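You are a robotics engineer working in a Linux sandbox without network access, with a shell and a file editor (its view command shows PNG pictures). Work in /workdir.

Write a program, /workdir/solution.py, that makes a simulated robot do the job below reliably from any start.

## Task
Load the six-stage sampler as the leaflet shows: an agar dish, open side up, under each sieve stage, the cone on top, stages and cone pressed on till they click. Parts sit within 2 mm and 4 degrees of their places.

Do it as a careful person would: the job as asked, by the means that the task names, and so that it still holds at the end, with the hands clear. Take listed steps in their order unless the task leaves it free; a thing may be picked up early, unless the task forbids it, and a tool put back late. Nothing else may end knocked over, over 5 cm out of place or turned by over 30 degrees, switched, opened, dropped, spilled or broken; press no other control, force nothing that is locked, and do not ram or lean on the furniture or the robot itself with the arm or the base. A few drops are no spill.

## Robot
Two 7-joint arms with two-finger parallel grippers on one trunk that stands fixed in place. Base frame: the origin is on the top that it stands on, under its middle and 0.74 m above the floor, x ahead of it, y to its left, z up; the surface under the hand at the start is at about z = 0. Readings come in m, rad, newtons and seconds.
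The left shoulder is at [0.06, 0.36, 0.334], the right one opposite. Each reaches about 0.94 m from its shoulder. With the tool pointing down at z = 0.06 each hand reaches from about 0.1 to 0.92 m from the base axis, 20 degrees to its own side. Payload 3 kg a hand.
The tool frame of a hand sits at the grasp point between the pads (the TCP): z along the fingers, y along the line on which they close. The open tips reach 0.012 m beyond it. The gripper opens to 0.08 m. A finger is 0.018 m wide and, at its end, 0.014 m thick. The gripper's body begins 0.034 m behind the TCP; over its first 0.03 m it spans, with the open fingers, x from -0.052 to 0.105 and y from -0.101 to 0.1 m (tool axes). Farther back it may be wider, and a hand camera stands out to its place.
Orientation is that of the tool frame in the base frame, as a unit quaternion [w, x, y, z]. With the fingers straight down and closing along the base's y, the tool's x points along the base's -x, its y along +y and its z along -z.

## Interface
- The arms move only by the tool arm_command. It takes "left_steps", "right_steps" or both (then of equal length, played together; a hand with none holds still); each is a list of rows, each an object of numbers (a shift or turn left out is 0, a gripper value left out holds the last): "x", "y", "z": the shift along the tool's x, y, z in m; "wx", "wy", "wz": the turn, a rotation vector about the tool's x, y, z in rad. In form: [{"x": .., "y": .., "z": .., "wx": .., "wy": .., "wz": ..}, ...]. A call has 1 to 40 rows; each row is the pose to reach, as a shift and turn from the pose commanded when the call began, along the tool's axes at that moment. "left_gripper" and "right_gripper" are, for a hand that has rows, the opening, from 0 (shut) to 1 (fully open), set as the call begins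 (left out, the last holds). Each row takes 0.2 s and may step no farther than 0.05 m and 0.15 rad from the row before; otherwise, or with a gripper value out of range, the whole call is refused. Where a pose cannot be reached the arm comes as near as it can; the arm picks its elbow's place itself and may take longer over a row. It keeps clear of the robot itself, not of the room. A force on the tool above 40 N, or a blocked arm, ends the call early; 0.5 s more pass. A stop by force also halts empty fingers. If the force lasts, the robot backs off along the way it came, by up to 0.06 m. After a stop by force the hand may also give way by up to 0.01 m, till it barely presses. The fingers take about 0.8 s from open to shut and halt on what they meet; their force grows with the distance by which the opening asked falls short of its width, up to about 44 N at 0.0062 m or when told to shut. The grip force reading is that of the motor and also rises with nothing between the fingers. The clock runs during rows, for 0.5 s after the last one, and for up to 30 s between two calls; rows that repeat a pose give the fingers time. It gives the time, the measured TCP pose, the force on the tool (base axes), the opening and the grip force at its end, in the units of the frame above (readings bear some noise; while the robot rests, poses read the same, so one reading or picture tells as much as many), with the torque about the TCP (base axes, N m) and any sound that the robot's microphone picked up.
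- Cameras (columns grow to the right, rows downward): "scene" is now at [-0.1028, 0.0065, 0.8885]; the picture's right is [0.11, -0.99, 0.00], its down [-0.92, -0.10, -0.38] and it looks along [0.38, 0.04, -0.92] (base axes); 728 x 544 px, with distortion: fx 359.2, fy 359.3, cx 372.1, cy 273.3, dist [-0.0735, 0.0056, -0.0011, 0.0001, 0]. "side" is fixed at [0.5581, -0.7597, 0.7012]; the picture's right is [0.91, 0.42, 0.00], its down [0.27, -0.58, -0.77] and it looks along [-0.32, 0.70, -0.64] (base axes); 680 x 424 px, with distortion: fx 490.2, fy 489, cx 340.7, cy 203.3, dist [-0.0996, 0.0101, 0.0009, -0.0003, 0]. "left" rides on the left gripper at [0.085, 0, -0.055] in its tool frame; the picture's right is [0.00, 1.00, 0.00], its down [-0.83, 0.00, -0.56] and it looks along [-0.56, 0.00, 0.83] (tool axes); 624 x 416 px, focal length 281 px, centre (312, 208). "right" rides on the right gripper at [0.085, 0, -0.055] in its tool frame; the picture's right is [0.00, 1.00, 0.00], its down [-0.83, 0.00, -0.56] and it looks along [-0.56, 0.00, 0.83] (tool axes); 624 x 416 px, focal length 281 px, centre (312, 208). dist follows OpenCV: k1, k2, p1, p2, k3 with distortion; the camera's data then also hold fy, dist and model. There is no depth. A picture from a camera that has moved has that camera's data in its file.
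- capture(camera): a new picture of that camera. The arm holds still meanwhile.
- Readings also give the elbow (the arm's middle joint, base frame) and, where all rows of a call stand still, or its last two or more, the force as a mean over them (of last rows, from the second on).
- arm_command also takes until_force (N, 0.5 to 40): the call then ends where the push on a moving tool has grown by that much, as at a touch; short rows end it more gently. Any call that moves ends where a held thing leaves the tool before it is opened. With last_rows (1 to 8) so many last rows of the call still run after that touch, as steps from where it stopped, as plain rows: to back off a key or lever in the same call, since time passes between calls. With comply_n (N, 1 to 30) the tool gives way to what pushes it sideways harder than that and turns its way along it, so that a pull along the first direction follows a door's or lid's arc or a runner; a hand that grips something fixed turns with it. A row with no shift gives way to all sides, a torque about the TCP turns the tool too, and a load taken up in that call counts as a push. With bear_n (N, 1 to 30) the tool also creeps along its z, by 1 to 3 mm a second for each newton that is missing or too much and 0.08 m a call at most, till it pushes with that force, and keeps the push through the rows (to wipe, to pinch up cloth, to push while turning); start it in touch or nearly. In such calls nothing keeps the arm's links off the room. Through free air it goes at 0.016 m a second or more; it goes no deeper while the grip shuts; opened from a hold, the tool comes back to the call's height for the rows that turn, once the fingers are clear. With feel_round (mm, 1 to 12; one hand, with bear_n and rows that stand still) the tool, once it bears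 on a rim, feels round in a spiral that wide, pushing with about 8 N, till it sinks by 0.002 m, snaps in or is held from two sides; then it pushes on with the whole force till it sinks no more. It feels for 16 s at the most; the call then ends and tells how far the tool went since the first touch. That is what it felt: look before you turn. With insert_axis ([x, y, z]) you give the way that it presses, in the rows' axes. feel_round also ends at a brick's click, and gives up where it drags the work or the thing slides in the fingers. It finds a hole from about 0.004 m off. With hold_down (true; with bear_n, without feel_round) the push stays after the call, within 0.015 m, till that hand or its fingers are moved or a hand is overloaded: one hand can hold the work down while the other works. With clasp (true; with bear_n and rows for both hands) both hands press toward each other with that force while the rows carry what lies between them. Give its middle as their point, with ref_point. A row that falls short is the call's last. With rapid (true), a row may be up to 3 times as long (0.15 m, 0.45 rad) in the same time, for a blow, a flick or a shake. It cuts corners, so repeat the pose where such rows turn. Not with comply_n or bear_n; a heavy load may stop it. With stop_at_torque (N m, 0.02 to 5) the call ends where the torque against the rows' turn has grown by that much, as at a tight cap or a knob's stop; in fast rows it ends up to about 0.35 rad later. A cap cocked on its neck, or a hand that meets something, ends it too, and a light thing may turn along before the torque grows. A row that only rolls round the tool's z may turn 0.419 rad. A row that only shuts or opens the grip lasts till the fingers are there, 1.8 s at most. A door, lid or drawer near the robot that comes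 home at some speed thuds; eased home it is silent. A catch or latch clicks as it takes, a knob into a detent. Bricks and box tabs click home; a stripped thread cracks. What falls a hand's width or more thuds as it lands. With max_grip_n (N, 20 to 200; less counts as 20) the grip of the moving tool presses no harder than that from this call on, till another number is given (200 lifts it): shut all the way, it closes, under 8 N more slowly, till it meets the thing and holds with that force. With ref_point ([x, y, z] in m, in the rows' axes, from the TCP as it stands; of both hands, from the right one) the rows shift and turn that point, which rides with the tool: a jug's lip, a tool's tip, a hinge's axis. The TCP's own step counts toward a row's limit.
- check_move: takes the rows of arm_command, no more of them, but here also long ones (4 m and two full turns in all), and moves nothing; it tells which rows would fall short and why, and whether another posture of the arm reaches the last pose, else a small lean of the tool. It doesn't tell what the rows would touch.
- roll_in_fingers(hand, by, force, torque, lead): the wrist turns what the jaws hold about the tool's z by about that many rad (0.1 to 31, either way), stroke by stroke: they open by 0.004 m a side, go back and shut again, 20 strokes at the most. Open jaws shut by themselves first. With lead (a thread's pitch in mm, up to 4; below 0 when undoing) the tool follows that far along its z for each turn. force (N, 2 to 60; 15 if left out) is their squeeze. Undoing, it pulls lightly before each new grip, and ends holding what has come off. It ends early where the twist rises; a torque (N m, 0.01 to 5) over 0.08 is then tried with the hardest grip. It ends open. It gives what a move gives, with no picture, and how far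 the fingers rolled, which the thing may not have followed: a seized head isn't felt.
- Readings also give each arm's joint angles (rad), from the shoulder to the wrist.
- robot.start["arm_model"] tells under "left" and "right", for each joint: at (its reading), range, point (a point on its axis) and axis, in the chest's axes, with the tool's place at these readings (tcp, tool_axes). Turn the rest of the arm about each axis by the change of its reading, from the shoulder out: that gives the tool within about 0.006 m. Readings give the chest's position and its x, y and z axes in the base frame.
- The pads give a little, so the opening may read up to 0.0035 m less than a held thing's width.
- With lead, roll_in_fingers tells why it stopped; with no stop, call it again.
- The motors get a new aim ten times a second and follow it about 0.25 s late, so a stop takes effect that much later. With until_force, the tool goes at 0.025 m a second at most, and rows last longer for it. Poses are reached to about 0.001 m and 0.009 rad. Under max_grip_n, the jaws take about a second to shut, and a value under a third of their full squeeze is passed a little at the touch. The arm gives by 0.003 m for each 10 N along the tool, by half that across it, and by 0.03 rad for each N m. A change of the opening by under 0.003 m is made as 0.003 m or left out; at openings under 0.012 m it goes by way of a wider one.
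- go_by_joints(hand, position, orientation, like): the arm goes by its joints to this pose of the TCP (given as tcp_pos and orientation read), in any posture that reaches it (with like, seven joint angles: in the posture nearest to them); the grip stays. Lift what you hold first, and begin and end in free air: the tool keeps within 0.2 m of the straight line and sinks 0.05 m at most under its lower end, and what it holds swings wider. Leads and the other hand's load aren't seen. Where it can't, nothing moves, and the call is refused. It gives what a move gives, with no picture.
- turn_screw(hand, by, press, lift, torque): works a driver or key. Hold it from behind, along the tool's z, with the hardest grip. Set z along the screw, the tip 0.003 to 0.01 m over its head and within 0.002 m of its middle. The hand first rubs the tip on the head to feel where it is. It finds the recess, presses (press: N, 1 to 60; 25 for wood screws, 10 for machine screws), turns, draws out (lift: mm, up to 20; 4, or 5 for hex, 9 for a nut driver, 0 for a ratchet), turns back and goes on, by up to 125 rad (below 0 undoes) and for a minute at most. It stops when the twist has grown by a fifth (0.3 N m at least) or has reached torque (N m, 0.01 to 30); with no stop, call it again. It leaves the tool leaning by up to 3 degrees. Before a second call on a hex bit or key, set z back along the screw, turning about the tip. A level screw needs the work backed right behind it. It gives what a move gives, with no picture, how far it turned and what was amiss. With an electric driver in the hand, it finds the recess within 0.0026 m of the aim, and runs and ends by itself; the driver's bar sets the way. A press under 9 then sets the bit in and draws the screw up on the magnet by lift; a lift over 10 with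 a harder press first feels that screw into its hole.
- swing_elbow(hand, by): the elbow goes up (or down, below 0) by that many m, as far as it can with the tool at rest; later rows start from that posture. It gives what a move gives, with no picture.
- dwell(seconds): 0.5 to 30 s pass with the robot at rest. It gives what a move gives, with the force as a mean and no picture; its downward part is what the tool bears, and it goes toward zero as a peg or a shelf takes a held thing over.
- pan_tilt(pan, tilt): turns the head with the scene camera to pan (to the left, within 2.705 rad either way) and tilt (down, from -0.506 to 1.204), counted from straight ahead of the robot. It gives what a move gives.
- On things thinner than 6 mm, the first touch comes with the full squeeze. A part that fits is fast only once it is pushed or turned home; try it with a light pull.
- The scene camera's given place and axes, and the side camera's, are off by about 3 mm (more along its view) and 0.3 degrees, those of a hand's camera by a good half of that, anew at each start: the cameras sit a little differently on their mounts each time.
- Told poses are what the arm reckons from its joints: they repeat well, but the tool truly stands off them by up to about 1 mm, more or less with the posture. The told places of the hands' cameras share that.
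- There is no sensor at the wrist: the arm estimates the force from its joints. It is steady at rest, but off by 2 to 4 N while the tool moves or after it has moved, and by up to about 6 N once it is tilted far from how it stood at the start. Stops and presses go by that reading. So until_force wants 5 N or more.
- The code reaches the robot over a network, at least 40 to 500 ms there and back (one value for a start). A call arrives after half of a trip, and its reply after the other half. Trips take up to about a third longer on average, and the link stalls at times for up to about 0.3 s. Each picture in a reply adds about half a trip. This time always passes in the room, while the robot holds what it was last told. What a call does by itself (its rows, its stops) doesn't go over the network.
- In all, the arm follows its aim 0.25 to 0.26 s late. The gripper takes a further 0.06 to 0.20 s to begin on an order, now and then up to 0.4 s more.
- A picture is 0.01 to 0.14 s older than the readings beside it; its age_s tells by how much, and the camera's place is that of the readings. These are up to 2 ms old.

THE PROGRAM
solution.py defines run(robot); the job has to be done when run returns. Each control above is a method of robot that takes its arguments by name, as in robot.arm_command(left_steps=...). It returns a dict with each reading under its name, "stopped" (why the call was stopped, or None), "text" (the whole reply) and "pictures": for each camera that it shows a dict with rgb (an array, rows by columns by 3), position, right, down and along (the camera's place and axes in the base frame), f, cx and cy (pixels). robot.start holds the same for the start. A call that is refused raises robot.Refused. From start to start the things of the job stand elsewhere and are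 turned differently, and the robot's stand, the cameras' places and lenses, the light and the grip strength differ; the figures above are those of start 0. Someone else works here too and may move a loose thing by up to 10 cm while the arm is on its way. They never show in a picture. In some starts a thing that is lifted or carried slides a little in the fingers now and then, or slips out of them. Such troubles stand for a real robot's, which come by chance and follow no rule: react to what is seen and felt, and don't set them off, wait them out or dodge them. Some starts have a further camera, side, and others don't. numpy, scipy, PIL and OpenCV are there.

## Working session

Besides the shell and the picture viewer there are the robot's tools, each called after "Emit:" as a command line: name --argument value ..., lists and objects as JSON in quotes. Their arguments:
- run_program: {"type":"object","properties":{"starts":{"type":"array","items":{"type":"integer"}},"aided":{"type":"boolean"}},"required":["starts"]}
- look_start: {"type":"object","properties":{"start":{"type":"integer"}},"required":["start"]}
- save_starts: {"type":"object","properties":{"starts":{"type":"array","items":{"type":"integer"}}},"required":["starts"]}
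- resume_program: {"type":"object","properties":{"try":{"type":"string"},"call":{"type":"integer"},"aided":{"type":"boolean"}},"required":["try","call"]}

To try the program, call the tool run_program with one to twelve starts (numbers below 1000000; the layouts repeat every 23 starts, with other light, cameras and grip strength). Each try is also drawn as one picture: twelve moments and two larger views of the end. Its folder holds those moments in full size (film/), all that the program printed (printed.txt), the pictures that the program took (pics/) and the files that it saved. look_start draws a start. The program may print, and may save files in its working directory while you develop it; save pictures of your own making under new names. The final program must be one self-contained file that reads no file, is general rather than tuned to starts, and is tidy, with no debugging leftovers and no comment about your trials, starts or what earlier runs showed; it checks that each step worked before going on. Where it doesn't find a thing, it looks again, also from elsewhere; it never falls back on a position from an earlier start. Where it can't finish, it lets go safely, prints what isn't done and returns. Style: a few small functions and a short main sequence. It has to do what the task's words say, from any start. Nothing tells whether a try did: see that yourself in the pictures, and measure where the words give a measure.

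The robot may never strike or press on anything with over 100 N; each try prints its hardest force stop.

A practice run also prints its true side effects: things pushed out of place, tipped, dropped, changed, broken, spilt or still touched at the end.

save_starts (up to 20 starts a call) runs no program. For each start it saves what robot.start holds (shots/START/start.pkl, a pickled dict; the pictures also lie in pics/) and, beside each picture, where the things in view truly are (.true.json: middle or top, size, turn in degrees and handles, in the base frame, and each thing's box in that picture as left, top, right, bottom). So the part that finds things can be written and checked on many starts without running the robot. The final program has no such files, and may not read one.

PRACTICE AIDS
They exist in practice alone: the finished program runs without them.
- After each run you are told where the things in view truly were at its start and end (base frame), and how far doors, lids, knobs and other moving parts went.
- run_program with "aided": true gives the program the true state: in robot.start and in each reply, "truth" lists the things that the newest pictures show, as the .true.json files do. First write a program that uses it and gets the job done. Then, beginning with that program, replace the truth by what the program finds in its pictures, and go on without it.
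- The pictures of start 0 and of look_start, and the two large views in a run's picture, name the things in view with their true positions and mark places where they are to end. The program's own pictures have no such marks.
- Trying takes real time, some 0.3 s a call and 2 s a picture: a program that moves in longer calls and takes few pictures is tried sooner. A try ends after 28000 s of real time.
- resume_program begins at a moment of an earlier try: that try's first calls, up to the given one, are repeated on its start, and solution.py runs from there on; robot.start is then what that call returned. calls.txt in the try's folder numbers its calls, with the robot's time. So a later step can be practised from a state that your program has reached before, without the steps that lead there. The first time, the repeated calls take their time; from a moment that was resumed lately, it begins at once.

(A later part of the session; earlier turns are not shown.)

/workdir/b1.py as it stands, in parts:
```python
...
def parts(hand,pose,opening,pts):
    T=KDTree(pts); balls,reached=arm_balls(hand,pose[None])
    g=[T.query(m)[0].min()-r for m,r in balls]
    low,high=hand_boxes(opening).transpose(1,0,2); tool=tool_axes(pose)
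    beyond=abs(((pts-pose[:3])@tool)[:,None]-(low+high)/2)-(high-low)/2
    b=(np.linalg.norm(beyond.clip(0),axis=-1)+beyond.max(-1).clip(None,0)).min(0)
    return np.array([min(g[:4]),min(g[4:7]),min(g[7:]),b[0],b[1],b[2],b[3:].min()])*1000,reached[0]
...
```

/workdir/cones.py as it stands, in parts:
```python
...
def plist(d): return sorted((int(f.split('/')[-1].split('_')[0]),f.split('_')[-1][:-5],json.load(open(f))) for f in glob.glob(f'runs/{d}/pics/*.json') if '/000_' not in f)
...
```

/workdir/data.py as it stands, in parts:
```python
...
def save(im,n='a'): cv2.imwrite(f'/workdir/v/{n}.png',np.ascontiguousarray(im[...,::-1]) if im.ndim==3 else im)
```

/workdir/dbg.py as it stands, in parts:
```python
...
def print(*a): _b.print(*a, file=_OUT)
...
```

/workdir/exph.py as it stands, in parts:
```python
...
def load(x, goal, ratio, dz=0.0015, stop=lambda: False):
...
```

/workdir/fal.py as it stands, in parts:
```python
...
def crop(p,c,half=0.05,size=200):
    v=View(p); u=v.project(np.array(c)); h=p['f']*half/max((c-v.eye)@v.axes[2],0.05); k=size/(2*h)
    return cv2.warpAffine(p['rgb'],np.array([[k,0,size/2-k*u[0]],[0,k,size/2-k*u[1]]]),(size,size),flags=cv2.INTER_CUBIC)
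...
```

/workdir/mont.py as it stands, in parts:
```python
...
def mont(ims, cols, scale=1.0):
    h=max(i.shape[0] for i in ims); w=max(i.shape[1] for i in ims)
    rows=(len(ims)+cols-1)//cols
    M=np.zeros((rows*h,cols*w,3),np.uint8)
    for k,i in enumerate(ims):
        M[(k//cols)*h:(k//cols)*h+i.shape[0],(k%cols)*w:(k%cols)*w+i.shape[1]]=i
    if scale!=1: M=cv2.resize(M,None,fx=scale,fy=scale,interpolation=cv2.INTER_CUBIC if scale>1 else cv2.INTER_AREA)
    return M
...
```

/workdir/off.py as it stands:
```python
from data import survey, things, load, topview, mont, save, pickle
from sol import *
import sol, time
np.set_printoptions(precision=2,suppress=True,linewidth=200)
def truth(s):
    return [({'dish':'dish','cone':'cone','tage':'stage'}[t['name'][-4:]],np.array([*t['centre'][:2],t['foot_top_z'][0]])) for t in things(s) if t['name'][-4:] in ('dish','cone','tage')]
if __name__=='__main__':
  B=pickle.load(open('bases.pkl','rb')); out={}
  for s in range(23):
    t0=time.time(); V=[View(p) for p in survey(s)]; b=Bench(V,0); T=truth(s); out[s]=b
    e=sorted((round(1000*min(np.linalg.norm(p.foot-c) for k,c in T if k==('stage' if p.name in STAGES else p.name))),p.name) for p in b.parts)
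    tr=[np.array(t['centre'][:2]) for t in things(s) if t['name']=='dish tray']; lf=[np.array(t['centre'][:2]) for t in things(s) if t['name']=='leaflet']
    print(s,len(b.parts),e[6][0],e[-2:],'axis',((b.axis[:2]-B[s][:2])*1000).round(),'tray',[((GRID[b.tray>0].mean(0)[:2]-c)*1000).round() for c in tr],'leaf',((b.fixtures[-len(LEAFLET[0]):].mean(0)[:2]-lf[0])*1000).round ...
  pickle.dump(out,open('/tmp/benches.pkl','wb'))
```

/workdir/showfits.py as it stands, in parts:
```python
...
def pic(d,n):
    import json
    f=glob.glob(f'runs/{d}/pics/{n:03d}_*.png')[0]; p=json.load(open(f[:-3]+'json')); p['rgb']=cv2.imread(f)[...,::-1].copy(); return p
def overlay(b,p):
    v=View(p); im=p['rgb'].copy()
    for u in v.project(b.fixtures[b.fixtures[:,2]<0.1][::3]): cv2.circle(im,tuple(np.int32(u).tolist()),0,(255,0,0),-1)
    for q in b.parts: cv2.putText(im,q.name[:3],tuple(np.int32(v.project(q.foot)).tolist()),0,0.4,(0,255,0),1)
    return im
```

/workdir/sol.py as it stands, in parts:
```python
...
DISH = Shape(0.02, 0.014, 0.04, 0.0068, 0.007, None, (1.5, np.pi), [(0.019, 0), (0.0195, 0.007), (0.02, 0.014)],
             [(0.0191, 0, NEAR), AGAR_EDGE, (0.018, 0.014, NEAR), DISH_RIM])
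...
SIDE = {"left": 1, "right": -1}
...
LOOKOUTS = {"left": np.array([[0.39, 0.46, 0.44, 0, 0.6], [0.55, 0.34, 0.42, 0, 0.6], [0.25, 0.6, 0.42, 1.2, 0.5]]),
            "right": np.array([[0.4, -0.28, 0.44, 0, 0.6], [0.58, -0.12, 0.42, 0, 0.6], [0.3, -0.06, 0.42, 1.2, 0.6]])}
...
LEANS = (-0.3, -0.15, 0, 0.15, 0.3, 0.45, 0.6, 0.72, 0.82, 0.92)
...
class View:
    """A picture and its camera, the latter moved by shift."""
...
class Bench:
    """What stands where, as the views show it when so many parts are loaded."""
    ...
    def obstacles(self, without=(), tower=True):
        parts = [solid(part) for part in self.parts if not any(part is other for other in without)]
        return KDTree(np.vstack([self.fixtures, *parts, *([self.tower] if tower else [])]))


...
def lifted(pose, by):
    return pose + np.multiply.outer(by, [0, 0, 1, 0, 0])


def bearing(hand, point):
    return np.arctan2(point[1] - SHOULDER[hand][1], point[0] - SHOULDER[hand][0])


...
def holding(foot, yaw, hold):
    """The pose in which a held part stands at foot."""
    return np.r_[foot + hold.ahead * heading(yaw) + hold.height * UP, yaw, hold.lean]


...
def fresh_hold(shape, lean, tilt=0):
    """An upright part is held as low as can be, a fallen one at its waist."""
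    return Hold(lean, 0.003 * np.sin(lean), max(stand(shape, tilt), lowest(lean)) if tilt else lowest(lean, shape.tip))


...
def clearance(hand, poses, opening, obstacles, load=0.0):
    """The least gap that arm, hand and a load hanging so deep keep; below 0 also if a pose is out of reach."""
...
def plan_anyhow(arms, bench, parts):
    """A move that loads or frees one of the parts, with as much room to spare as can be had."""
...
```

```bash
cd /workdir && sed -n 760,1100p sol.py
```

```text
    for lookouts in (1, 2, 3):
        bench = rig.survey(lookouts)
        with suppress(Setback):
            for arm in rig.arms:
                if arm.axis is None:
                    calibrate(arm, bench)
            axis = np.mean([arm.axis for arm in rig.arms], 0)
            return axis, [piece + axis - bench.axis for piece in bench.sampler[1]]
    raise Setback("the sampler's base was not found")


def choices(arm, bench, part, place, without):
    """The arm's poses for taking the part and for putting it at that place, as (cost, plan).

    A part on its side is righted only from the way it faces. Failing that, it is put down facing a better way.
    """
    opening, stretch = jaws(part, bench.margin), 3 * max(0, distance(arm.hand, part.foot) - 0.5)
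    here, there = (bench.obstacles([part, *without], tower=foot[2] < BASE_SEAT) for foot in (part.foot, place))
    for cost, first, last in handlings(part):
        takes = stations(arm.hand, part.foot, first, opening, here, bench.margin)
        puts = stations(arm.hand, place, last, opening, there, bench.margin) if takes else []
        for take_cost, take in takes:
            so_far, askew = cost + stretch + take_cost + 12 * arm.failed_near(take), part.facing - take[3]
            if part.tilt in (0, np.pi) or (first is not last and np.cos(askew) > 0.99):
                for put_cost, put in puts[:8:3]:
                    yield so_far + put_cost, Plan(arm, part, take, place, put[3], last)
            elif first is last:
                for put_cost, put in puts[::3]:
                    awkward = 4 + 12 * abs(np.sin(askew)) - 4 * np.cos(put[3] + askew - bearing(arm.hand, place))
                    yield so_far + put_cost + awkward, Plan(arm, part, take, place, put[3], last)


def plan_move(arms, bench, part, target=None, without=()):
    """How an arm can bring the part to a place on the bench or, with no target, onto the sampler; or None."""
    if part.tilt and target is None:
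        return None
    shape, obstacles = part.shape, bench.obstacles([part, *without])
    opening, load = jaws(part, bench.margin), fresh_hold(shape, 0.6, part.tilt).height
    places = [arm.axis + bench.seat_height * UP if target is None else target for arm in arms]
    options = [choice for arm, place in zip(arms, places) for choice in choices(arm, bench, part, place, without)]
    failed = []
    for _, plan in sorted(options, key=lambda option: option[0]):
        arm, take, put = plan.arm, plan.take, holding(plan.target, plan.yaw, plan.hold)
        traits = np.array([SIDE[arm.hand], take[3], 3 * take[4], put[3] / 2])
        if any(np.linalg.norm(traits - other) < 0.28 for other in failed):
            continue
        there = next(routes(arm.hand, arm.pose, lifted(take, HOVER), opening, obstacles), None)
        if there is not None and arm.can_follow(np.vstack([there, take])):
            for onward in islice(routes(arm.hand, there[-1], lifted(put, HOVER), opening, obstacles, load), 2):
                if arm.can_follow(np.vstack([there, onward, put])):
                    return plan
        failed.append(traits)
    return None


def plan_room(arms, bench, part):
    """A move that frees the part: a neighbour out of the way, or else itself to a roomier place, righted if fallen."""
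    near = sorted(bench.parts, key=lambda other: np.linalg.norm(other.foot - part.foot))
    count = next((k for k in range(1, 7) if plan_move(arms, bench, part, without=near[1:k])), 1)
    plans = (plan_move(arms, bench, other, place) for other in reversed(near[:count])
             for place in bench.free_places(other.foot, part.foot)[:24 if part.tilt else 9:3])
    found = islice(filter(None, plans), 8 if part.tilt else 1)
    return max(found, key=lambda plan: plan.take[4] - plan.hold.lean, default=None)


def plan_anyhow(arms, bench, parts):
    """A move that loads or frees one of the parts, with as much room to spare as can be had."""
    for bench.margin, planner, part in product(MARGINS, (plan_move, plan_room), parts):
        plan = planner(arms, bench, part)
        if plan:
            return plan
    raise Setback("it is out of reach")


def confirm(view, part):
    """The part's exact place in a close view; None if it is not there, or lies otherwise than expected."""
    upright, foot = view.shows(part), centre(view, part.shape.edges, part.foot, 0.014)
    if part.name == "dish":  # upside down, it shows no edge of the agar inside its rim
        upright &= sharpness(view, AGAR_EDGE, foot) > 0.38 * sharpness(view, DISH_RIM, foot)
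    if not part.tilt:
        return foot if upright else None
    fill, seen = lying([view], part, 0.25)
    return seen.foot if fill > FILLED[part.name] and not upright else None


def pick(arm, bench, part, pose):
    """Look at the part from close by and close the fingers on it. The try counts as a failure till it has worked."""
    shape = part.shape
    arm.letdowns.append(pose)
    arm.grip(jaws(part, bench.margin))
    arm.travel(lifted(pose, HOVER), bench.obstacles([part]))
    arm.rig.misses.append(part)
    foot = confirm(arm.look(), part)
    if foot is None:
        raise Setback("it is not where it was looked for")
    pose = holding(foot, pose[3], fresh_hold(shape, pose[4], part.tilt))
    arm.settle(lifted(pose, 0.03))
    if arm.lower(pose) > 0.003:
        raise Setback("the hand met something on its way down")
    arm.settle(pose)
    arm.grip(0, max_grip_n=20)
    if not (arm.reads("opening") > 0.01 if part.tilt else arm.holds(shape)):
        raise Setback("the fingers did not close on it")
    arm.letdowns.pop()
    arm.rig.misses.pop()


def seen_hold(arm, shape, hold):
    """How the part sits in the fingers now: as before, unless it clearly has slid."""
    if not arm.holds(shape):
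        raise Setback("it left the fingers")
    view, pose = arm.look(), arm.pose
    ahead, side = heading(pose[3]), heading(pose[3] + np.pi / 2)
    foot = pose[:3] - hold.ahead * ahead - hold.height * UP
    freedom = np.array([[*ahead, 0, 0, 0], [*UP, 0, 0, 0], [*np.cross(side, foot - pose[:3]), *side]])
    unmoved = fit(view, shape.edges, foot, freedom * [[0.0012], [0.0015], [0.02]])[2]
    foot, turn, contrast = fit(view, shape.edges, foot, freedom * [[0.01], [0.012], [0.3]])
    if contrast < (1.06 + 0.5 * abs(turn @ side)) * unmoved:
        return hold
    hand = Rotation.from_rotvec(-turn).apply(pose[:3] - foot)
    return Hold(pose[4] - turn @ side, hand @ ahead, hand[2])


def seat(arm, shape, place, yaw, hold):
    """Lower the held part into its seat; where it catches on the rim, look again and try a little to and fro."""
    for offset in (0, 0, 0.0015, -0.0015, 0.003, -0.003):
        hold = seen_hold(arm, shape, hold)
        pose = holding(place + offset * heading(yaw), yaw, hold)
        with suppress(Setback):
            arm.settle(lifted(pose, 0.009))
            if arm.lower(lifted(pose, 0.0005)) < 0.0036 and arm.holds(shape):
                return
        arm.move(lifted(pose, 0.04))
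    raise Setback("it keeps catching on the rim")


def press(arm, pose, joints):
    """Push on the sampler with the finger tips till so many joints have clicked; gives their last height over the pose.

    A side force of a few newtons pops the lower joints open. So the hand gives way to it, goes in along the slant
    at which the yielding arm pushes straight down, and eases off to where it truly is. A tight joint is swayed home.
    """
    arm.settle(lifted(pose, 0.009))
    arm.move(lifted(pose, 0.004))
    aim, idle, slant = arm.pose[:3], arm.reads("wrist_force"), -unit(UP + 0.3 * heading(bearing(arm.hand, pose)))
    for _ in range(24):
        force, height = arm.reads("wrist_force") - idle * [1, 1, 0], arm.pose[2] - pose[2]
        if arm.rig.clicks >= joints or arm.reply["stopped"] or height < -0.005 or force[2] > PRESS:
            break
        step = 0.0002 * force * [1, 1, 0] + 0.0013 * (slant if force[2] > 4 else -UP)
        arm.shift(step, 2)
        aim = aim + step
    if arm.rig.clicks < joints and not arm.reply["stopped"]:
        arm.command(SWAY @ arm.tool)
    back = (arm.pose[:3] - aim) * (not arm.reply["stopped"])
    arm.command(np.vstack([np.linspace(0, back, 11)[1:], np.linspace(back, back + 0.005 * UP, 6)[1:]]) @ arm.tool)
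    arm.move(lifted(pose, 0.02))
    return height


def fasten(arm, shape, place, yaw, lean):
    """Press till the part has clicked, and any joint below that has popped open has clicked again."""
    s, c = np.sin(lean), np.cos(lean)
    inside_rim = min(0.018 * c, (shape.height - shape.face) * c / max(abs(s), 0.01))  # of the tips' width
    ahead = 0.012 * s - np.clip(8 * lean, -1, 1) * (0.009 * c - max(inside_rim - 0.0105, 0))
    tips = Hold(lean, ahead, shape.face + 0.012 * c + 0.009 * abs(s))
    joints = 1 + round((place[2] - BASE_SEAT) / PITCH)
    arm.grip(0)
    for _ in range(8):
        height = press(arm, holding(place, yaw, tips), joints)
        if arm.rig.clicks >= joints:
            return
        if not -0.005 < height < 0.002:
            raise Setback("it is not in its seat")


def let_go(arm, shape):
    opening = arm.reads("opening")
    arm.grip(np.clip(shape.grip + 0.011, opening, opening + 0.012))
    arm.move(lifted(arm.pose, HOVER))


def set_down(arm, part, place, yaw, hold, obstacles):
    """Stand the held part at that place on the bench, or else right below."""
    shape = part.shape
    try:
        arm.travel(lifted(holding(place, yaw, hold), HOVER), obstacles, hold.height)
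        pose = holding(place, yaw, hold if part.tilt else seen_hold(arm, shape, hold))
        arm.move(lifted(pose, 0.02), until_force=12)
        arm.lower(pose)
    except Setback:
        if arm.holds(shape):
            arm.lower(lifted(arm.pose, hold.height - arm.pose[2]))
        raise


def put_on(arm, shape, place, yaw, hold, obstacles):
    """Put the held part on the sampler."""
    arm.travel(lifted(holding(place, yaw, hold), HOVER), obstacles, hold.height)
    arm.raise_elbow()
    seat(arm, shape, place, yaw, hold)
    let_go(arm, shape)
    if shape is not DISH:
        fasten(arm, shape, place, yaw, hold.lean)
    elif not arm.look().shows(Part("dish", place)):
        raise Setback("it did not stay in its seat")


def carry_out(plan, bench):
    """Make the move; whatever comes of it, the hand ends empty at its lookout."""
    arm, part, take, target, yaw, hold = plan
    shape, obstacles = part.shape, bench.obstacles([part])
    try:
        pick(arm, bench, part, take)
        with suppress(Setback):
            arm.move(lifted(arm.pose, HOVER))
        if target[2] < BASE_SEAT:
            return set_down(arm, part, target, yaw, hold, obstacles)
        try:
            put_on(arm, shape, target, yaw, hold, obstacles)
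        except Setback as why:
            arm.shift(0 * UP, 2)
            if not arm.holds(shape):
                raise Lost(why) from why
            set_down(arm, part, part.foot, take[3], hold, obstacles)
            raise
    finally:
        with suppress(Setback):
            let_go(arm, shape)
        with suppress(Setback):
            withdraw(arm, obstacles)


def free_cramped_parts(rig):
    """Move parts that the growing tower would cut off to roomier places."""
    for _ in range(8):
        bench = rig.survey()
        cramped = (part for part in bench.parts
                   if not part.tilt and not plan_move(rig.arms, bench.at_turn_of(part), part))
        plan = next(filter(None, (plan_room(rig.arms, bench, part) for part in cramped)), None)
        if not plan:
            return
        with suppress(Setback):
            carry_out(plan, bench)


def next_move(rig, loaded, on_tower):
    """Look and plan; where that gives no easy move, look from more places and try harder. Gives plan and bench."""
    for lookouts in (1, 3, 3):
        bench = rig.survey(lookouts, loaded)
        parts = [Part(ORDER[loaded], bench.axis + (bench.seat_height + 0.002) * UP)] * on_tower
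        parts += sorted((part for part in bench.parts if part.name == ORDER[loaded]),
                        key=lambda part: np.linalg.norm(part.foot - bench.axis) + part.tilt)
        for plan in filter(None, (plan_move(rig.arms, bench, part) for part in parts)):
            return plan, bench
        if lookouts > 1:
            if parts:
                return plan_anyhow(rig.arms, bench, parts), bench
            rig.misses.clear()
    raise Setback("it is nowhere to be seen")


def load_next(rig, loaded):
    """Bring the next part of the leaflet onto the sampler. A part that got away is first looked for on the tower."""
    on_tower = False
    for _ in range(14):
        plan, bench = next_move(rig, loaded, on_tower)
        try:
            carry_out(plan, bench)
            if plan.target[2] >= BASE_SEAT:
                return
        except Setback as why:
            if rig.clicks > loaded // 2:
                return
            print(f"Another try with the {plan.part.name} part: {why}.")
            on_tower = isinstance(why, Lost)
    raise Setback("it failed too often")


def run(robot):
    rig, loaded = Rig(robot), 0
    try:
        rig.sampler = find_sampler(rig)
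        free_cramped_parts(rig)
        for loaded in range(len(ORDER)):
            load_next(rig, loaded)
        loose = len(STAGES) + 1 - rig.clicks
        print(f"Not done: {loose} of the joints did not click." if loose > 0 else "The sampler is loaded.")
    except Setback as why:
        print(f"Not loaded: {', '.join(ORDER[loaded:])}; {why}.")
```

```bash
cd /workdir && ls runs/057_start97; cat runs/057_start97/printed.txt; tail -40 runs/057_start97/calls.txt | cut -c1-200; ls runs/057_start97/pics | tail -30; cat cones.py fal.py; cat t7.py
```

```text
calls.txt
film
film.png
pics
printed.txt
solution.py
Not loaded: dish, red, cone; it is out of reach.
465 726.2 s arm_command
466 727.5 s arm_command
467 730.8 s arm_command
468 733.0 s arm_command
469 734.0 s arm_command
470 735.1 s arm_command
471 736.2 s arm_command
472 737.3 s arm_command
473 738.4 s arm_command
474 739.7 s arm_command
475 741.0 s arm_command
476 742.2 s arm_command
477 743.5 s arm_command
478 744.8 s arm_command
479 746.1 s arm_command
480 747.4 s arm_command
481 748.6 s arm_command
482 752.5 s arm_command
483 753.6 s arm_command
484 754.9 s arm_command
485 756.2 s arm_command
486 756.6 s check_move
487 760.4 s arm_command
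488 760.8 s capture
489 763.0 s go_by_joints
490 763.4 s capture
491 764.0 s capture
492 770.7 s arm_command
493 771.1 s capture
494 776.0 s arm_command
495 776.4 s capture
496 778.9 s arm_command
497 779.3 s capture
498 782.4 s arm_command
499 782.8 s capture
500 786.2 s arm_command
501 786.5 s capture
502 789.3 s arm_command
503 789.6 s capture
504 790.2 s capture
483_left.json
483_left.png
484_right.json
484_right.png
486_scene.json
486_scene.png
492_left.json
492_left.png
505_left.json
505_left.png
532_left.json
532_left.png
534_right.json
534_right.png
536_scene.json
536_scene.png
538_left.json
538_left.png
540_left.json
540_left.png
542_left.json
542_left.png
544_right.json
544_right.png
546_right.json
546_right.png
548_right.json
548_right.png
549_scene.json
549_scene.png
from fal import *
import json
def plist(d): return sorted((int(f.split('/')[-1].split('_')[0]),f.split('_')[-1][:-5],json.load(open(f))) for f in glob.glob(f'runs/{d}/pics/*.json') if '/000_' not in f)
def tcp(p):
    R=np.array([p['right'],p['down'],p['along']]); T=R.T@np.array([[0,1,0],[-.83,0,-.56],[-.56,0,.83]]); return np.array(p['position'])-T@[.085,0,-.055]
if __name__=='__main__':
    D=[]
    for d in sorted(x[5:] for x in glob.glob('runs/05[23]_*')+glob.glob('runs/04[49]_*')+glob.glob('runs/050_*')):
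        if d[-2:] in ('90','91','64','46','61','50','80'): continue
        L=plist(d); i=max(k for k,x in enumerate(L[:-3 if d<'052' else None]) if x[1]=='scene')
        close=L[i+1]; t=tcp(close[2]); f=centre(View(pic(d,close[0])),CONE.edges,t*[1,1,0],0.014)
        D.append((d,[x[0] for x in L[i-2:i+1]],close[0],f))
    pickle.dump(D,open('cones.pkl','wb')); print(len(D))
    print([(n,c,tcp(p)*1000) for n,c,p in plist('053_start90') if 690<n<810 and c!='scene' and p['position'][2]<0.4])
from showfits import *
def crop(p,c,half=0.05,size=200):
    v=View(p); u=v.project(np.array(c)); h=p['f']*half/max((c-v.eye)@v.axes[2],0.05); k=size/(2*h)
    return cv2.warpAffine(p['rgb'],np.array([[k,0,size/2-k*u[0]],[0,k,size/2-k*u[1]]]),(size,size),flags=cv2.INTER_CUBIC)
CASES=[('027_start4',(176,178,181,183,185,187,188),'black',[.506,.371,.015]),('019_start11',(409,411,413,415,417,419,420),'green',[.463,.225,.015]),
       ('039_start3',(268,270,272,274,276,278,281),'red',[.510,.331,.027]),('039_start3',(268,270,272,274,276,278,281),'cone',[.436,.168,.02])]
if __name__=='__main__':
    save(mont([crop(pic(d,n),np.array(c)) for d,ns,_,c in CASES for n in ns],7))
from cones import *
d='054_start90'
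P=[([451,284.6],3.99),([381.6,462.6],3.72),([289.5,624],-1.76),([295.2,597.6],1.6)]
class A(Arm):
    def __init__(s,h,axis): s.hand=h; s.axis=axis; s.letdowns=[]
    pose=property(lambda s: LOOKOUTS[s.hand][0])
    def can_follow(s,p): return True
b=Bench([View(pic('053_start90',n)) for n in (815,817,819,821,823,825,826)],12); arms=[A(h,b.axis) for h in SIDE]
for n,(f,fa) in zip([834, 884, 936, 987],P):
    q=Part('cone',np.r_[f,0]/1000,1.93,fa); r=lying([View(pic(d,n))],q,0.25); print(round(float(r[0]),2),(r[1].foot-q.foot)*1000,round(r[1].facing-fa,2),confirm(View(pic(d,n)),q) is not None)
    b.parts=[q]; p=plan_anyhow(arms,b,[q]); print('   ',p.arm.hand,p.take,p.target,round(p.yaw,2),np.array(p.hold),'new twist',round((p.yaw+fa-p.take[3]-bearing(p.arm.hand,p.target)+np.pi)%(2*np.pi)-np.pi,2))
```

```bash
cd /workdir && cat showfits.py; cat > t8.py <<'E'
from cones import *
d='057_start97'
class A(Arm):
    def __init__(s,h,axis): s.hand=h; s.axis=axis; s.letdowns=[]
    pose=property(lambda s: LOOKOUTS[s.hand][0])
    def can_follow(s,p): return True
L=plist(d); print([(n,c) for n,c,_ in L[:24]])
i=[k for k,x in enumerate(L) if x[1]=='scene']
print([L[k][0] for k in i])
ns=(538,540,542,544,546,548,549)
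b=Bench([View(pic(d,n)) for n in ns],10); print(b.axis,b.parts)
for k in i[:3]:
    try:
        b0=Bench([View(pic(d,x[0])) for x in L[k-2:k+1]],0); print(L[k][0],b0.axis,[(p.name,(p.foot*1000).round()) for p in b0.parts])
    except Exception as e: print(e)
save(mont([overlay(b,pic(d,n)) for n in (544,546,548,549)],2))
E
python t8.py
```

```text
import sys, glob
from off import *
def entries(d):
    L=pickle.load(open(glob.glob(f'runs/{d}/fits.pkl')[0],'rb'))
    for e in L:
        e['pic']['rgb']=cv2.imdecode(e['png'],1)
    return L
def view(e):
    v=View(e['pic']); v.eye=e['eye']; return v
def draw(v,edges,origin,rot=np.zeros(3),size=300,half=0.04,txt=''):
    mid=origin+np.mean([e[1] for e in edges])*UP
    c=v.project(mid); h=v.picture['f']*half/((mid-v.eye)@v.axes[2]); k=size/(2*h)
    M=np.array([[k,0,size/2-k*c[0]],[0,k,size/2-k*c[1]]]); im=cv2.warpAffine(v.picture['rgb'],M,(size,size),flags=cv2.INTER_CUBIC)
    P=outline(v,edges,origin)[0]
    for u in v.project(origin+Rotation.from_rotvec(rot).apply(P)): cv2.circle(im,tuple(np.round((M[:,:2]@u+M[:,2])*8).astype(int).tolist()),6,(255,0,0),-1,cv2.LINE_AA,3)
    cv2.putText(im,txt,(2,14),0,0.5,(0,255,0),1)
    return im
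def show(L,cols=6,size=300):
    save(mont([draw(view(e),e['edges'],e['out'][0],e['out'][1],size,0.03 if max(x[1] for x in e['edges'])<0.02 else 0.04,f"{e['who']} {e['pic']['n']}") for e in L],cols))
if __name__=='__main__':
    L=entries(sys.argv[1]); n=[int(a) for a in sys.argv[2:]]
    show([e for e in L if (e['pic']['n'] in n if n else e['who']!='calibrate')])
def pic(d,n):
    import json
    f=glob.glob(f'runs/{d}/pics/{n:03d}_*.png')[0]; p=json.load(open(f[:-3]+'json')); p['rgb']=cv2.imread(f)[...,::-1].copy(); return p
def overlay(b,p):
    v=View(p); im=p['rgb'].copy()
    for u in v.project(b.fixtures[b.fixtures[:,2]<0.1][::3]): cv2.circle(im,tuple(np.int32(u).tolist()),0,(255,0,0),-1)
    for q in b.parts: cv2.putText(im,q.name[:3],tuple(np.int32(v.project(q.foot)).tolist()),0,0.4,(0,255,0),1)
    return im
[(7, 'left'), (9, 'right'), (11, 'scene'), (15, 'left'), (19, 'left'), (22, 'left'), (26, 'left'), (33, 'right'), (37, 'right'), (40, 'right'), (44, 'right'), (47, 'right'), (84, 'left'), (86, 'right'), (88, 'scene'), (118, 'left'), (120, 'right'), (121, 'scene'), (128, 'left'), (143, 'left'), (149, 'left'), (155, 'left'), (157, 'right'), (158, 'scene')]
[11, 88, 121, 158, 211, 247, 296, 327, 375, 404, 456, 486, 536, 549]
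[0.3  0.19 0.  ] [Part(name='dish', foot=array([ 0.62, -0.03,  0.  ]), tilt=0, facing=0), Part(name='red', foot=array([0.26, 0.41, 0.  ]), tilt=0, facing=0), Part(name='cone', foot=array([0.5 , 0.28, 0.  ]), tilt=0, facing=0)]
11 [0.3  0.19 0.  ] [('dish', array([280., 319.,   0.])), ('dish', array([184.,  70.,   0.])), ('yellow', array([338., 507.,   0.])), ('dish', array([380.,  -8.,   4.])), ('green', array([246., 617.,   0.])), ('dish', array([517.,  42.,   0.])), ('blue', array([473., 567.,   0.])), ('purple', array([412.,  87.,   0.])), ('dish', array([507., -35.,   0.])), ('red', array([258., 404.,   0.])), ('black', array([439., 406.,   0.])), ('cone', array([497., 292.,   0.])), ('dish', array([623., -30.,   0.]))]
88 [0.3  0.19 0.  ] [('dish', array([280., 318.,   0.])), ('dish', array([184.,  69.,   0.])), ('dish', array([379.,  -9.,   4.])), ('green', array([245., 617.,   0.])), ('yellow', array([339., 508.,   0.])), ('cone', array([500., 284.,   0.])), ('purple', array([412.,  86.,   0.])), ('blue', array([473., 566.,   0.])), ('dish', array([517.,  42.,   0.])), ('dish', array([507., -35.,   0.])), ('red', array([258., 404.,   0.])), ('black', array([439., 406.,   0.])), ('dish', array([623., -30.,   0.]))]
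121 [0.3  0.19 0.  ] [('dish', array([280., 319.,   0.])), ('dish', array([184.,  69.,   0.])), ('dish', array([380.,  -8.,   4.])), ('green', array([246., 617.,   0.])), ('yellow', array([338., 507.,   0.])), ('cone', array([500., 284.,   0.])), ('purple', array([417.,  91.,   0.])), ('blue', array([473., 567.,   0.])), ('dish', array([517.,  42.,   0.])), ('dish', array([507., -35.,   0.])), ('red', array([258., 404.,   0.])), ('black', array([439., 406.,   0.])), ('dish', array([623., -30.,   0.]))]
```

View /workdir/v/a.png

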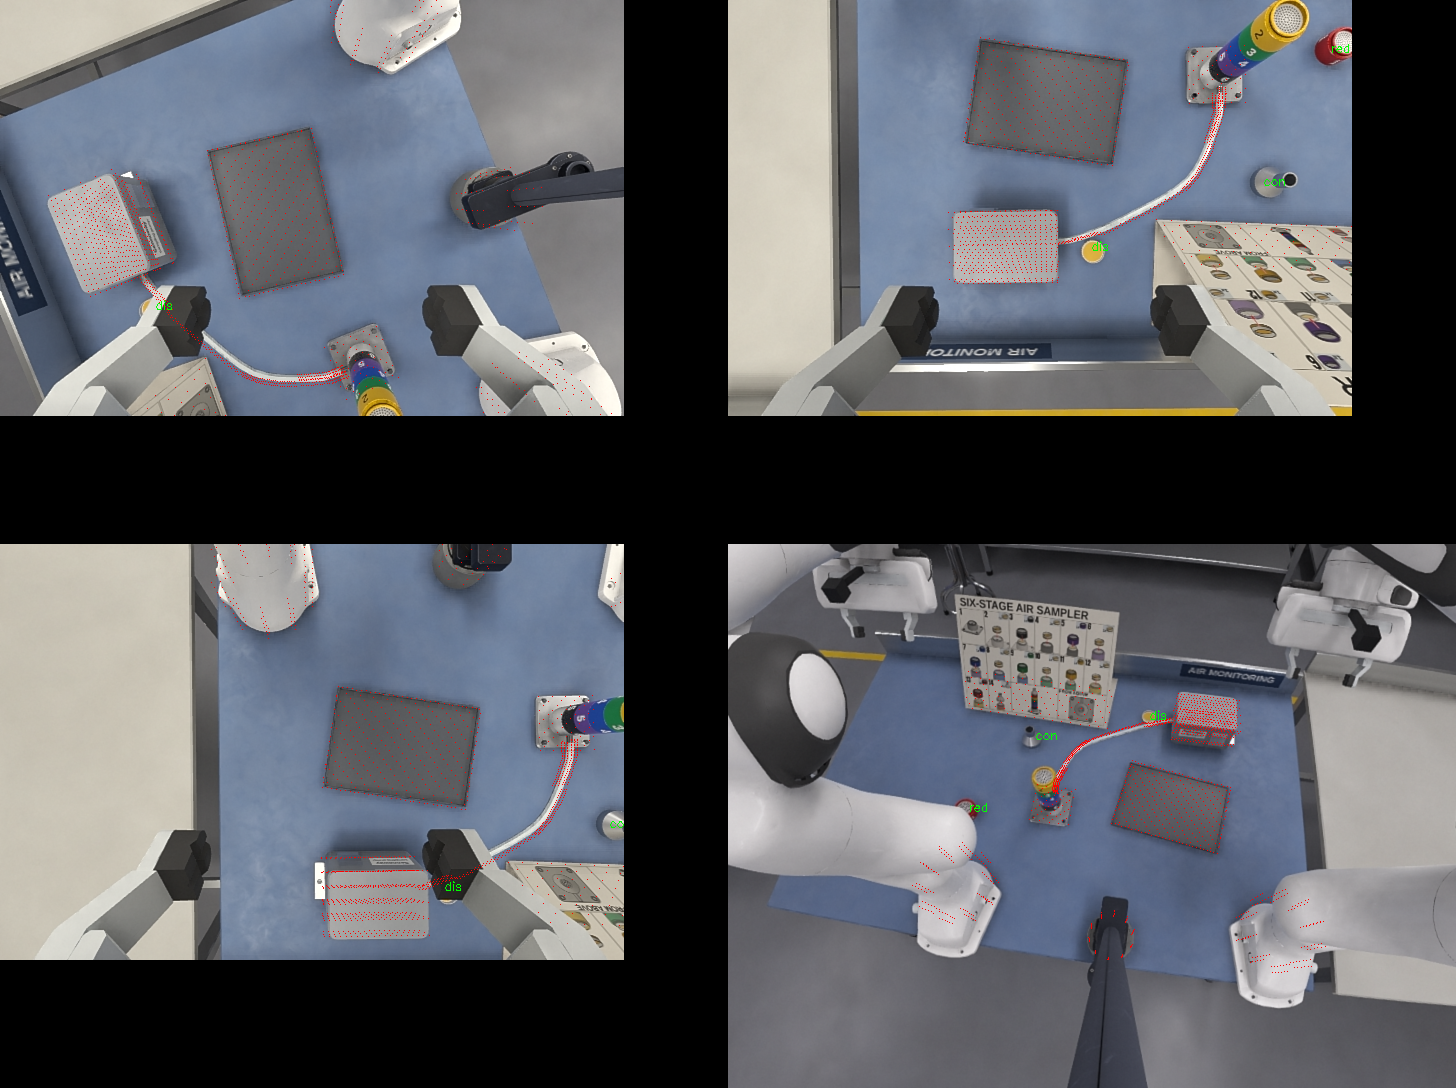

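```bash
cd /workdir && cat > t8.py <<'E'
from cones import *
d='057_start97'
class A(Arm):
    def __init__(s,h,axis): s.hand=h; s.axis=axis; s.letdowns=[]
    pose=property(lambda s: LOOKOUTS[s.hand][0])
    def can_follow(s,p): return True
ns=(538,540,542,544,546,548,549)
b0=Bench([View(pic(d,n)) for n in (7,9,11)],0)
for name,b in (('late',Bench([View(pic(d,n)) for n in ns],10)),('first',Bench([View(pic(d,n)) for n in ns],10,b0.sampler))):
    print(name,b.axis*1000, b.sampler[1][0].mean(0)*1000)
    q=b.parts[0]; ob=b.obstacles([q])
    for hand in SIDE:
      for lean in LEANS:
        hold=fresh_hold(DISH,lean); best=[]
        for twist in SIDE[hand]*np.arange(-2.85,1.9,0.075):
            pose=holding(q.foot,bearing(hand,q.foot)+twist,hold)
            best.append((round(1000*clearance(hand,lifted(pose,[0,0.03]),0.045,ob),1),round(1000*clearance(hand,lifted(pose,[0,0.03]),0.033,ob),1),round(1000*clearance(hand,lifted(pose,[0.06]),0.045,ob),1),round(pose[3],2)))
        print(hand,lean,[tuple(map(float,x)) for x in sorted(best)[-3:]])
    arms=[A(h,b.axis) for h in SIDE]
    try: p=plan_anyhow(arms,b,[q]); print(b.margin,p.arm.hand,p.take,p.target)
    except Setback as e: print(e)
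save(mont([crop(pic(d,n),q.foot,0.12,400) for n in (540,546,549)],3))
E
python t8.py; grep -l . runs/052_start74/printed.txt; cat runs/052_start74/printed.txt; sed -n 44,125p runs/057_start97/calls.txt | awk '{print $4}' | uniq -c | tr '\n' ' '
```

```text
late [304. 192.   0.] [ 606.5  -177.78   46.  ]
left -0.3 [(-1.5, -1.5, 15.2, -2.18), (-0.7, -0.5, 22.0, -2.26), (-0.3, 0.3, 22.0, -2.33)]
left -0.15 [(-4.0, -4.0, 5.3, -2.11), (-2.7, -2.4, 8.4, -2.18), (-2.3, -1.4, 16.2, -2.26)]
left 0 [(-4.6, -4.6, 22.0, -1.06), (-4.2, -3.7, 14.9, -2.18), (-4.0, -4.0, 22.0, -1.13)]
left 0.15 [(-5.4, -5.1, 18.8, -2.03), (-5.3, -5.8, 20.0, -1.88), (-5.1, -5.1, 22.0, -1.21)]
left 0.3 [(-1.6, -1.6, 22.0, 0.97), (-0.6, -0.6, 22.0, 0.89), (-0.2, 0.2, 22.0, 0.82)]
left 0.45 [(-5.0, -5.0, 22.0, 1.12), (-4.0, -2.8, 22.0, 1.19), (-3.8, -3.8, 22.0, 1.27)]
left 0.6 [(-5.1, -5.1, 1.7, -1.81), (-4.8, -4.8, 1.8, -2.18), (-4.2, -4.2, 1.7, -2.26)]
left 0.72 [(-9.0, -9.0, 2.2, -2.56), (-8.9, -8.9, 1.5, -2.93), (-5.8, -5.8, 2.1, -2.63)]
left 0.82 [(-13.0, -13.0, -4.9, -2.86), (-8.7, -8.7, -1.2, -2.71), (-4.5, -4.5, -1.5, -2.78)]
left 0.92 [(-19.4, -19.4, -4.8, -2.63), (-13.9, -13.9, -7.7, -2.78), (-12.6, -12.6, -4.2, -2.71)]
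right -0.3 [(-5.8, -5.8, 11.0, -1.04), (-5.1, -5.1, 8.4, -0.96), (-5.0, -5.0, 6.5, -0.89)]
right -0.15 [(-5.0, -5.0, 22.0, -1.11), (-4.6, -4.6, 22.0, -1.04), (-4.4, -4.4, 18.6, -0.96)]
right 0 [(-5.2, -5.2, 22.0, -1.26), (-4.8, -5.2, 22.0, -1.19), (-3.5, -3.5, 22.0, -1.11)]
right 0.15 [(-6.3, -6.4, 22.0, -1.34), (-5.2, -6.1, 22.0, -1.26), (-5.2, -5.2, 21.8, -1.19)]
right 0.3 [(-1.7, -1.7, 22.0, 0.99), (-0.8, -0.8, 22.0, 0.91), (-0.0, -0.0, 22.0, 0.84)]
right 0.45 [(-4.3, -4.3, 22.0, 1.14), (-4.1, -4.1, 22.0, 1.29), (-3.8, -3.0, 22.0, 1.21)]
right 0.6 [(-4.9, -4.9, 1.8, -0.96), (-4.9, -4.9, 2.5, 1.51), (-4.6, -4.6, 2.4, -0.89)]
right 0.72 [(-5.1, -5.1, -2.8, 2.34), (-5.0, -5.0, 1.1, 0.09), (-4.4, -4.4, -11.5, 1.74)]
right 0.82 [(-5.8, -5.8, -4.2, 2.41), (-5.1, -4.9, -8.8, 2.34), (-4.8, -4.8, -1.4, -0.59)]
right 0.92 [(-9.0, -9.0, -4.7, -0.66), (-9.0, -9.0, -4.1, -0.29), (-4.0, -4.0, -4.7, -0.59)]
-0.006 left [ 0.62 -0.03  0.02  0.82  0.3 ] [0.3  0.19 0.15]
first [300. 192.   0.] [ 608.91 -172.44   46.  ]
left -0.3 [(-3.4, -3.4, 8.6, -2.11), (-2.6, -2.6, 15.2, -2.18), (-1.9, -1.9, 22.0, -2.26)]
left -0.15 [(-4.2, -3.7, 8.4, -2.18), (-4.1, -4.3, 22.0, -1.13), (-3.7, -4.1, 22.0, -1.06)]
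left 0 [(-3.4, -3.4, 22.0, -1.28), (-3.4, -3.4, 22.0, -1.21), (-3.4, -3.4, 22.0, -1.13)]
left 0.15 [(-5.8, -6.1, 22.0, -1.43), (-5.3, -5.3, 22.0, -1.36), (-5.1, -5.1, 21.6, -1.21)]
left 0.3 [(-3.0, -3.0, 21.3, 0.82), (-2.7, -2.7, 22.0, 0.97), (-2.0, -2.0, 22.0, 0.89)]
left 0.45 [(-5.1, -4.5, 22.0, 1.27), (-5.0, -5.0, 22.0, 1.12), (-4.8, -3.9, 22.0, 1.19)]
left 0.6 [(-5.0, -5.0, 1.7, -2.03), (-5.0, -5.0, 1.7, -1.43), (-4.3, -4.3, 1.6, -2.33)]
left 0.72 [(-8.9, -8.9, 1.5, -2.93), (-8.3, -8.3, 2.3, -2.63), (-4.5, -4.5, 2.0, -2.71)]
left 0.82 [(-13.0, -13.0, -4.9, -2.86), (-11.3, -11.3, -1.4, -2.71), (-5.6, -5.6, -1.6, -2.78)]
left 0.92 [(-21.1, -21.1, -4.9, -2.63), (-14.7, -14.7, -4.6, -2.71), (-13.9, -13.9, -7.7, -2.78)]
right -0.3 [(-4.7, -4.7, 11.0, -1.04), (-4.6, -5.1, 17.4, -1.11), (-4.4, -4.4, 8.4, -0.96)]
right -0.15 [(-4.3, -4.6, 22.0, -1.19), (-4.0, -4.3, 22.0, -1.11), (-3.6, -4.0, 22.0, -1.04)]
right 0 [(-3.4, -3.4, 22.0, -1.26), (-3.4, -3.4, 22.0, -1.19), (-3.4, -3.4, 22.0, -1.11)]
right 0.15 [(-6.3, -6.3, 21.6, -1.19), (-6.3, -6.3, 22.0, -1.26), (-5.4, -5.4, 22.0, -1.34)]
right 0.3 [(-2.9, -2.9, 22.0, 0.99), (-2.2, -2.2, 22.0, 0.91), (-1.7, -1.7, 21.9, 0.84)]
right 0.45 [(-5.0, -4.0, 22.0, 1.21), (-4.7, -4.7, 0.2, 2.26), (-4.3, -4.3, 22.0, 1.14)]
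right 0.6 [(-5.1, -5.1, 1.7, -1.04), (-5.0, -5.0, 2.2, -0.81), (-4.7, -4.7, -2.6, 2.34)]
right 0.72 [(-5.0, -5.0, 1.1, 0.09), (-4.7, -4.7, -2.8, 2.34), (-4.4, -4.4, -11.5, 1.74)]
right 0.82 [(-7.0, -7.0, -1.6, -0.59), (-5.0, -5.0, -4.2, 2.41), (-4.9, -4.9, -8.8, 2.34)]
right 0.92 [(-9.0, -9.0, -4.4, -0.29), (-8.9, -8.9, -8.1, 2.41), (-5.6, -5.6, -4.6, -0.59)]
it is out of reach
runs/052_start74/printed.txt
The sampler is loaded.
     26 check_move       1 arm_command       1 capture       1 go_by_joints       1 capture       1 go_by_joints       1 capture      24 check_move       3 capture       2 check_move       1 arm_command       1 check_move       1 arm_command       1 capture       9 arm_command       1 check_move       1 arm_command       1 go_by_joints       1 capture       4 arm_command 
```

View /workdir/v/a.png

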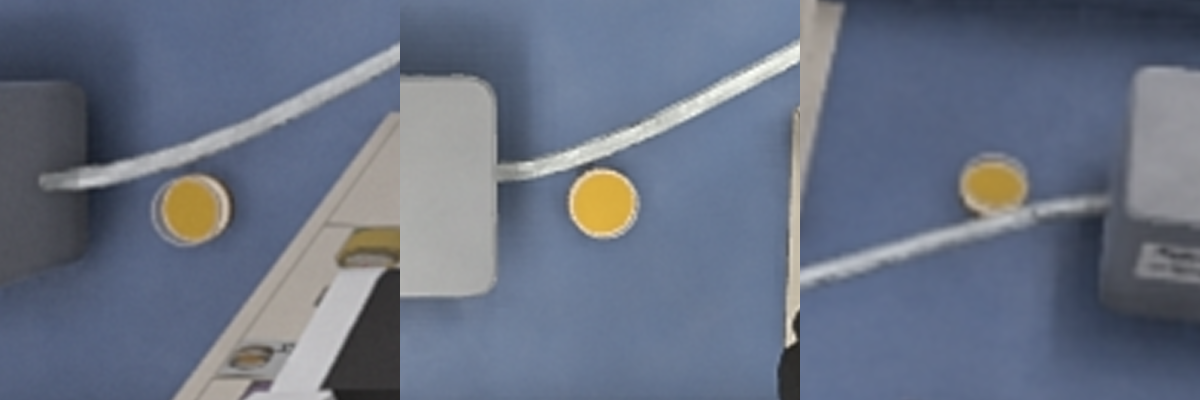

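```bash
cd /workdir && cat marg.py; echo ------; cat mkres.py; echo ------; cat mkcal.py; echo -----; cat dbg.py; echo ----; cat ed.py; ls shots; nproc
```

```text
from cones import *
S={}; RT=[]
for d in sorted(x[5:] for x in glob.glob('runs/05[236]_*'))[int(sys.argv[1])::2]:
    L=plist(d)
    for k,(n,c,p) in enumerate(L):
        if k>12 and L[k-1][1]=='scene' and c!='scene' and tcp(p)[2]<0.115:
            v=View(pic(d,n)); t=tcp(p); best=(0,'none',None)
            for name in RINGS:
                for s,q in peaks(v.likeness(RINGS[name]),0.15):
                    if np.linalg.norm((q-t)[:2])<0.016 and s>best[0]: best=(float(s),name,q)
            S.setdefault(best[1],[]).append((round(best[0],2),d[-3:],n))
            if best[1]=='dish':
                r=[]
                for z in (0,0.004):
                    f,_,sc=fit(v,DISH.edges,best[2]+z*UP,0.014*np.eye(6)[:2]); r.append((sc,float(sharpness(v,AGAR_EDGE,f)/sharpness(v,DISH_RIM,f))))
                RT.append((round(max(r)[1],2),d[-3:],n))
pickle.dump((S,RT),open(f'/tmp/marg{sys.argv[1]}.pkl','wb'))
------
import sys,re
run,loaded=sys.argv[1],int(sys.argv[2]); upto=int(sys.argv[3]) if len(sys.argv)>3 else 13
cal={}
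for l in open(f'runs/{run}/log.txt'):
    m=re.match(r'calibrate (\w+) mount \[(.*?)\] axis \[(.*?)\]',l)
    if m: cal[m[1]]=[[float(x)/1000 for x in m[k].split()] for k in (2,3)]
open('solution.py','w').write(open('sol.py').read()+open('dbg.py').read()+f'''
def _run(robot):
    rig = Rig(robot); rig.clicks = {loaded//2}
    for a in rig.arms: a.mount, a.axis = map(np.array, {cal}[a.hand])
    b = rig.survey(1, {loaded}); axis = np.mean([a.axis for a in rig.arms], 0)
    rig.sampler = axis, [p + axis - b.axis for p in b.sampler[1]]
    try:
        for k in range({loaded}, {upto}): load_next(rig, k)
    except Setback as e: print('Not', e)
''')
------
from cones import *
d=sys.argv[1]; L=plist(d); S=[k for k,x in enumerate(L) if x[1]=='scene']
b=Bench([View(pic(d,x[0])) for x in L[:S[0]+1]]); o=open(f'runs/{d}/log.txt','w')
M=np.array([[0,1,0],[-.8315,0,-.5556],[-.5556,0,.8315]])
for h in SIDE:
    hole=b.axis+BASE_SEAT*UP; A,B=[0.05*np.eye(5)[:3]],[np.zeros(3)]
    for n,c,p in L[S[0]+1:S[1]-2]:
        if c!=h: continue
        v=View(pic(d,n)); hole=centre(v,BASE_HOLE,hole,0.012); u=unit(hole-v.eye); X=np.eye(3)-np.outer(u,u)
        A.append(X@np.c_[-(v.axes.T@M),np.eye(3)[:,:2]]); B.append(X@(v.eye-BASE_SEAT*UP))
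    s=np.linalg.lstsq(np.vstack(A),np.hstack(B),rcond=None)[0]*1000
    for f in (o,sys.stdout): print(f'calibrate {h} mount {s[:3]} axis {np.r_[s[3:],0]}',file=f)
-----


# ================= development only
import pickle as _pk
_LOG = []
np.set_printoptions(precision=2, suppress=True, linewidth=200)
_fit, _run = fit, run
_S = {}
def fit(view, edges, foot, freedom, *a, **k):
    r = _fit(view, edges, foot, freedom, *a, **k)
    import sys
    f = sys._getframe(1); who = f.f_code.co_name
    if who == 'centre': who = f.f_back.f_code.co_name
    if who not in ('find_upright',):
        t = view.picture.get('truth'); e = ''
        if t and who != 'calibrate':
            t = min(t, key=lambda t: np.linalg.norm(np.array(t['centre']) - r[0] - [0, 0, t['size'][2] / 2]) + 0.02 * (abs(t['size'][2] - max(x[1] for x in edges)) > 0.007))
            e = f"true-fit {(np.array([*t['centre'][:2], t['foot_top_z'][0]]) - r[0]) * 1000} tilt {t['tilt']}"
        print(f"  fit {who} pic{view.picture.get('n')} d{(r[0] - foot) * 1000} turn {np.degrees(np.linalg.norm(r[1])):.1f} sc {r[2]:.2f} {e}")
        p = {k: v for k, v in view.picture.items() if k != 'rgb'}
        _LOG.append(dict(who=who, pic=p, png=cv2.imencode('.png', view.picture['rgb'])[1], eye=view.eye, edges=edges, foot=foot, freedom=freedom, out=r))
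    return r
class _Spy:
    def __init__(s, r): s.r = r; s.n = 0
    def __getattr__(s, k):
        f = getattr(s.r, k)
        if k in ('start', 'Refused'): return f
        def g(**a):
            rep = f(**a); s.n += 1
            if k == 'capture':
                for p in rep['pictures'].values(): p['truth'] = rep.get('truth'); p['n'] = s.n
            if k == 'check_move' and 'short' in rep['text']: print('  check', rep['text'][:130])
            if k != 'arm_command' and rep.get('heard'): print('HEARD in', k, rep['heard'])
            if k == 'go_by_joints': print(f"  j{s.n} t{rep['time_s']}", np.array(rep[a['hand'] + '_joint angles']), rep['stopped'] or '')
            if k == 'arm_command':
                h = 'left' if 'left_steps' in a else 'right'; F = np.array(rep[h + '_wrist_force'])
                if rep['stopped'] or rep.get('heard') or np.linalg.norm(F) > 7 or a.get(h + '_gripper') == 0:
                    print(f"  c{s.n} t{rep['time_s']} {h} {np.array(rep[h + '_tcp_pos']) * 1000} F{F} o{rep[h + '_opening']} q3 {rep[h + '_joint angles'][2]}", (rep['stopped'] or '')[11:85], '|', rep.get('heard') or '')
            return rep
        return g
def _wrap(name, show):
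    f = globals()[name]
    def g(*a, **k):
        try: r = f(*a, **k)
        except Setback as e: print('!!', name, e); raise
        t = show(a, r)
        if t: print(name, t)
        return r
    globals()[name] = g
_wrap('calibrate', lambda a, r: f"{a[0].hand} mount {a[0].mount * 1000} axis {a[0].axis * 1000}")
_wrap('plan_move', lambda a, r: f"{a[2].name} {a[2].foot * 1000} " + (f"TILT {a[2].tilt:.2f} {a[2].facing:.2f} " if a[2].tilt else '') + (f"{r.arm.hand} twist {r.take[3] - bearing(r.arm.hand, r.take):.2f} lean {r.take[4]} to {r.target * 1000}" if r else 'NONE'))
_wrap('seen_hold', lambda a, r: r is not a[2] and f"SLID {(np.array(r) - a[2]) * [57.3, 1000, 1000]}")
_wrap('plan_room', lambda a, r: f"for {a[2].name}: {r and r.part.name}")
def run(robot):
    try:
        _run(_Spy(robot))
        T = {tuple(t['centre']): t for c in ('scene', 'left', 'right') for t in robot.capture(camera=c).get('truth') or []}.values()
        P = [t for t in T if t['name'][-4:] in ('tage', 'cone', 'dish')]
        print('END', [(t['name'][-4], round((t['foot_top_z'][0] - .034) * 1000 + 12) % 24 - 12, t['tilt']) for t in P if t['tilt'] > 1 or round((t['foot_top_z'][0] - .034) * 1000) % 24], len(P), P and np.ptp([t['centre'][:2] for t in P], axis=0) * 1000)
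    finally: _pk.dump(_LOG, open('fits.pkl', 'wb'))
import builtins as _b, io as _io
_OUT = _io.StringIO()
def print(*a): _b.print(*a, file=_OUT)
_run2 = run
def run(robot):
    try: _run2(robot)
    finally:
        t = _OUT.getvalue(); open('log.txt', 'w').write(t)
        _b.print('\n'.join(l[:150] for l in t.splitlines() if not l.startswith(('  ', 'plan_move', 'calibrate', '!!', 'lying')))[-700:])
_wrap('lying', lambda a, r: (len(a[0]) == 1 or r[0] > FILLED[r[1].name]) and f"{len(a[0])} views {r[0]:.2f} {r[1].name} {r[1].foot * 1000} {r[1].tilt:.2f} {r[1].facing:.2f}")
----
def sub(*pairs, f='/workdir/sol.py'):
    s=open(f).read()
    for a,b in zip(pairs[::2],pairs[1::2]):
        assert s.count(a)==1,(s.count(a),a)
        s=s.replace(a,b)
    open(f,'w').write(s)
def between(a,b,new,f='/workdir/sol.py'):
    s=open(f).read(); assert s.count(a)==1,(s.count(a),a); i=s.index(a); j=s.index(b,i+len(a)) if b else len(s)
    open(f,'w').write(s[:i]+new+s[j:])
0
1
10
11
12
13
14
15
16
17
18
19
2
20
21
22
3
4
5
6
7
8
9
2
```

```bash
cd /workdir && cat > t9.py <<'E'
from cones import *
import json
ims=[]
for d in ('057_start97','052_start74'):
    f=f'runs/{d}/pics/000_scene'; p=json.load(open(f+'.json')); p['rgb']=cv2.imread(f+'.png')[...,::-1].copy()
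    ims.append(crop(p,np.array([.55,0,0]),0.2,400))
    L=plist(d); n=[x[0] for x in L if x[1]=='scene'][0]
    ims.append(crop(pic(d,n),np.array([.55,0,0]),0.2,400))
save(mont(ims,4))
E
python t9.py
```

```text
(no output)
```

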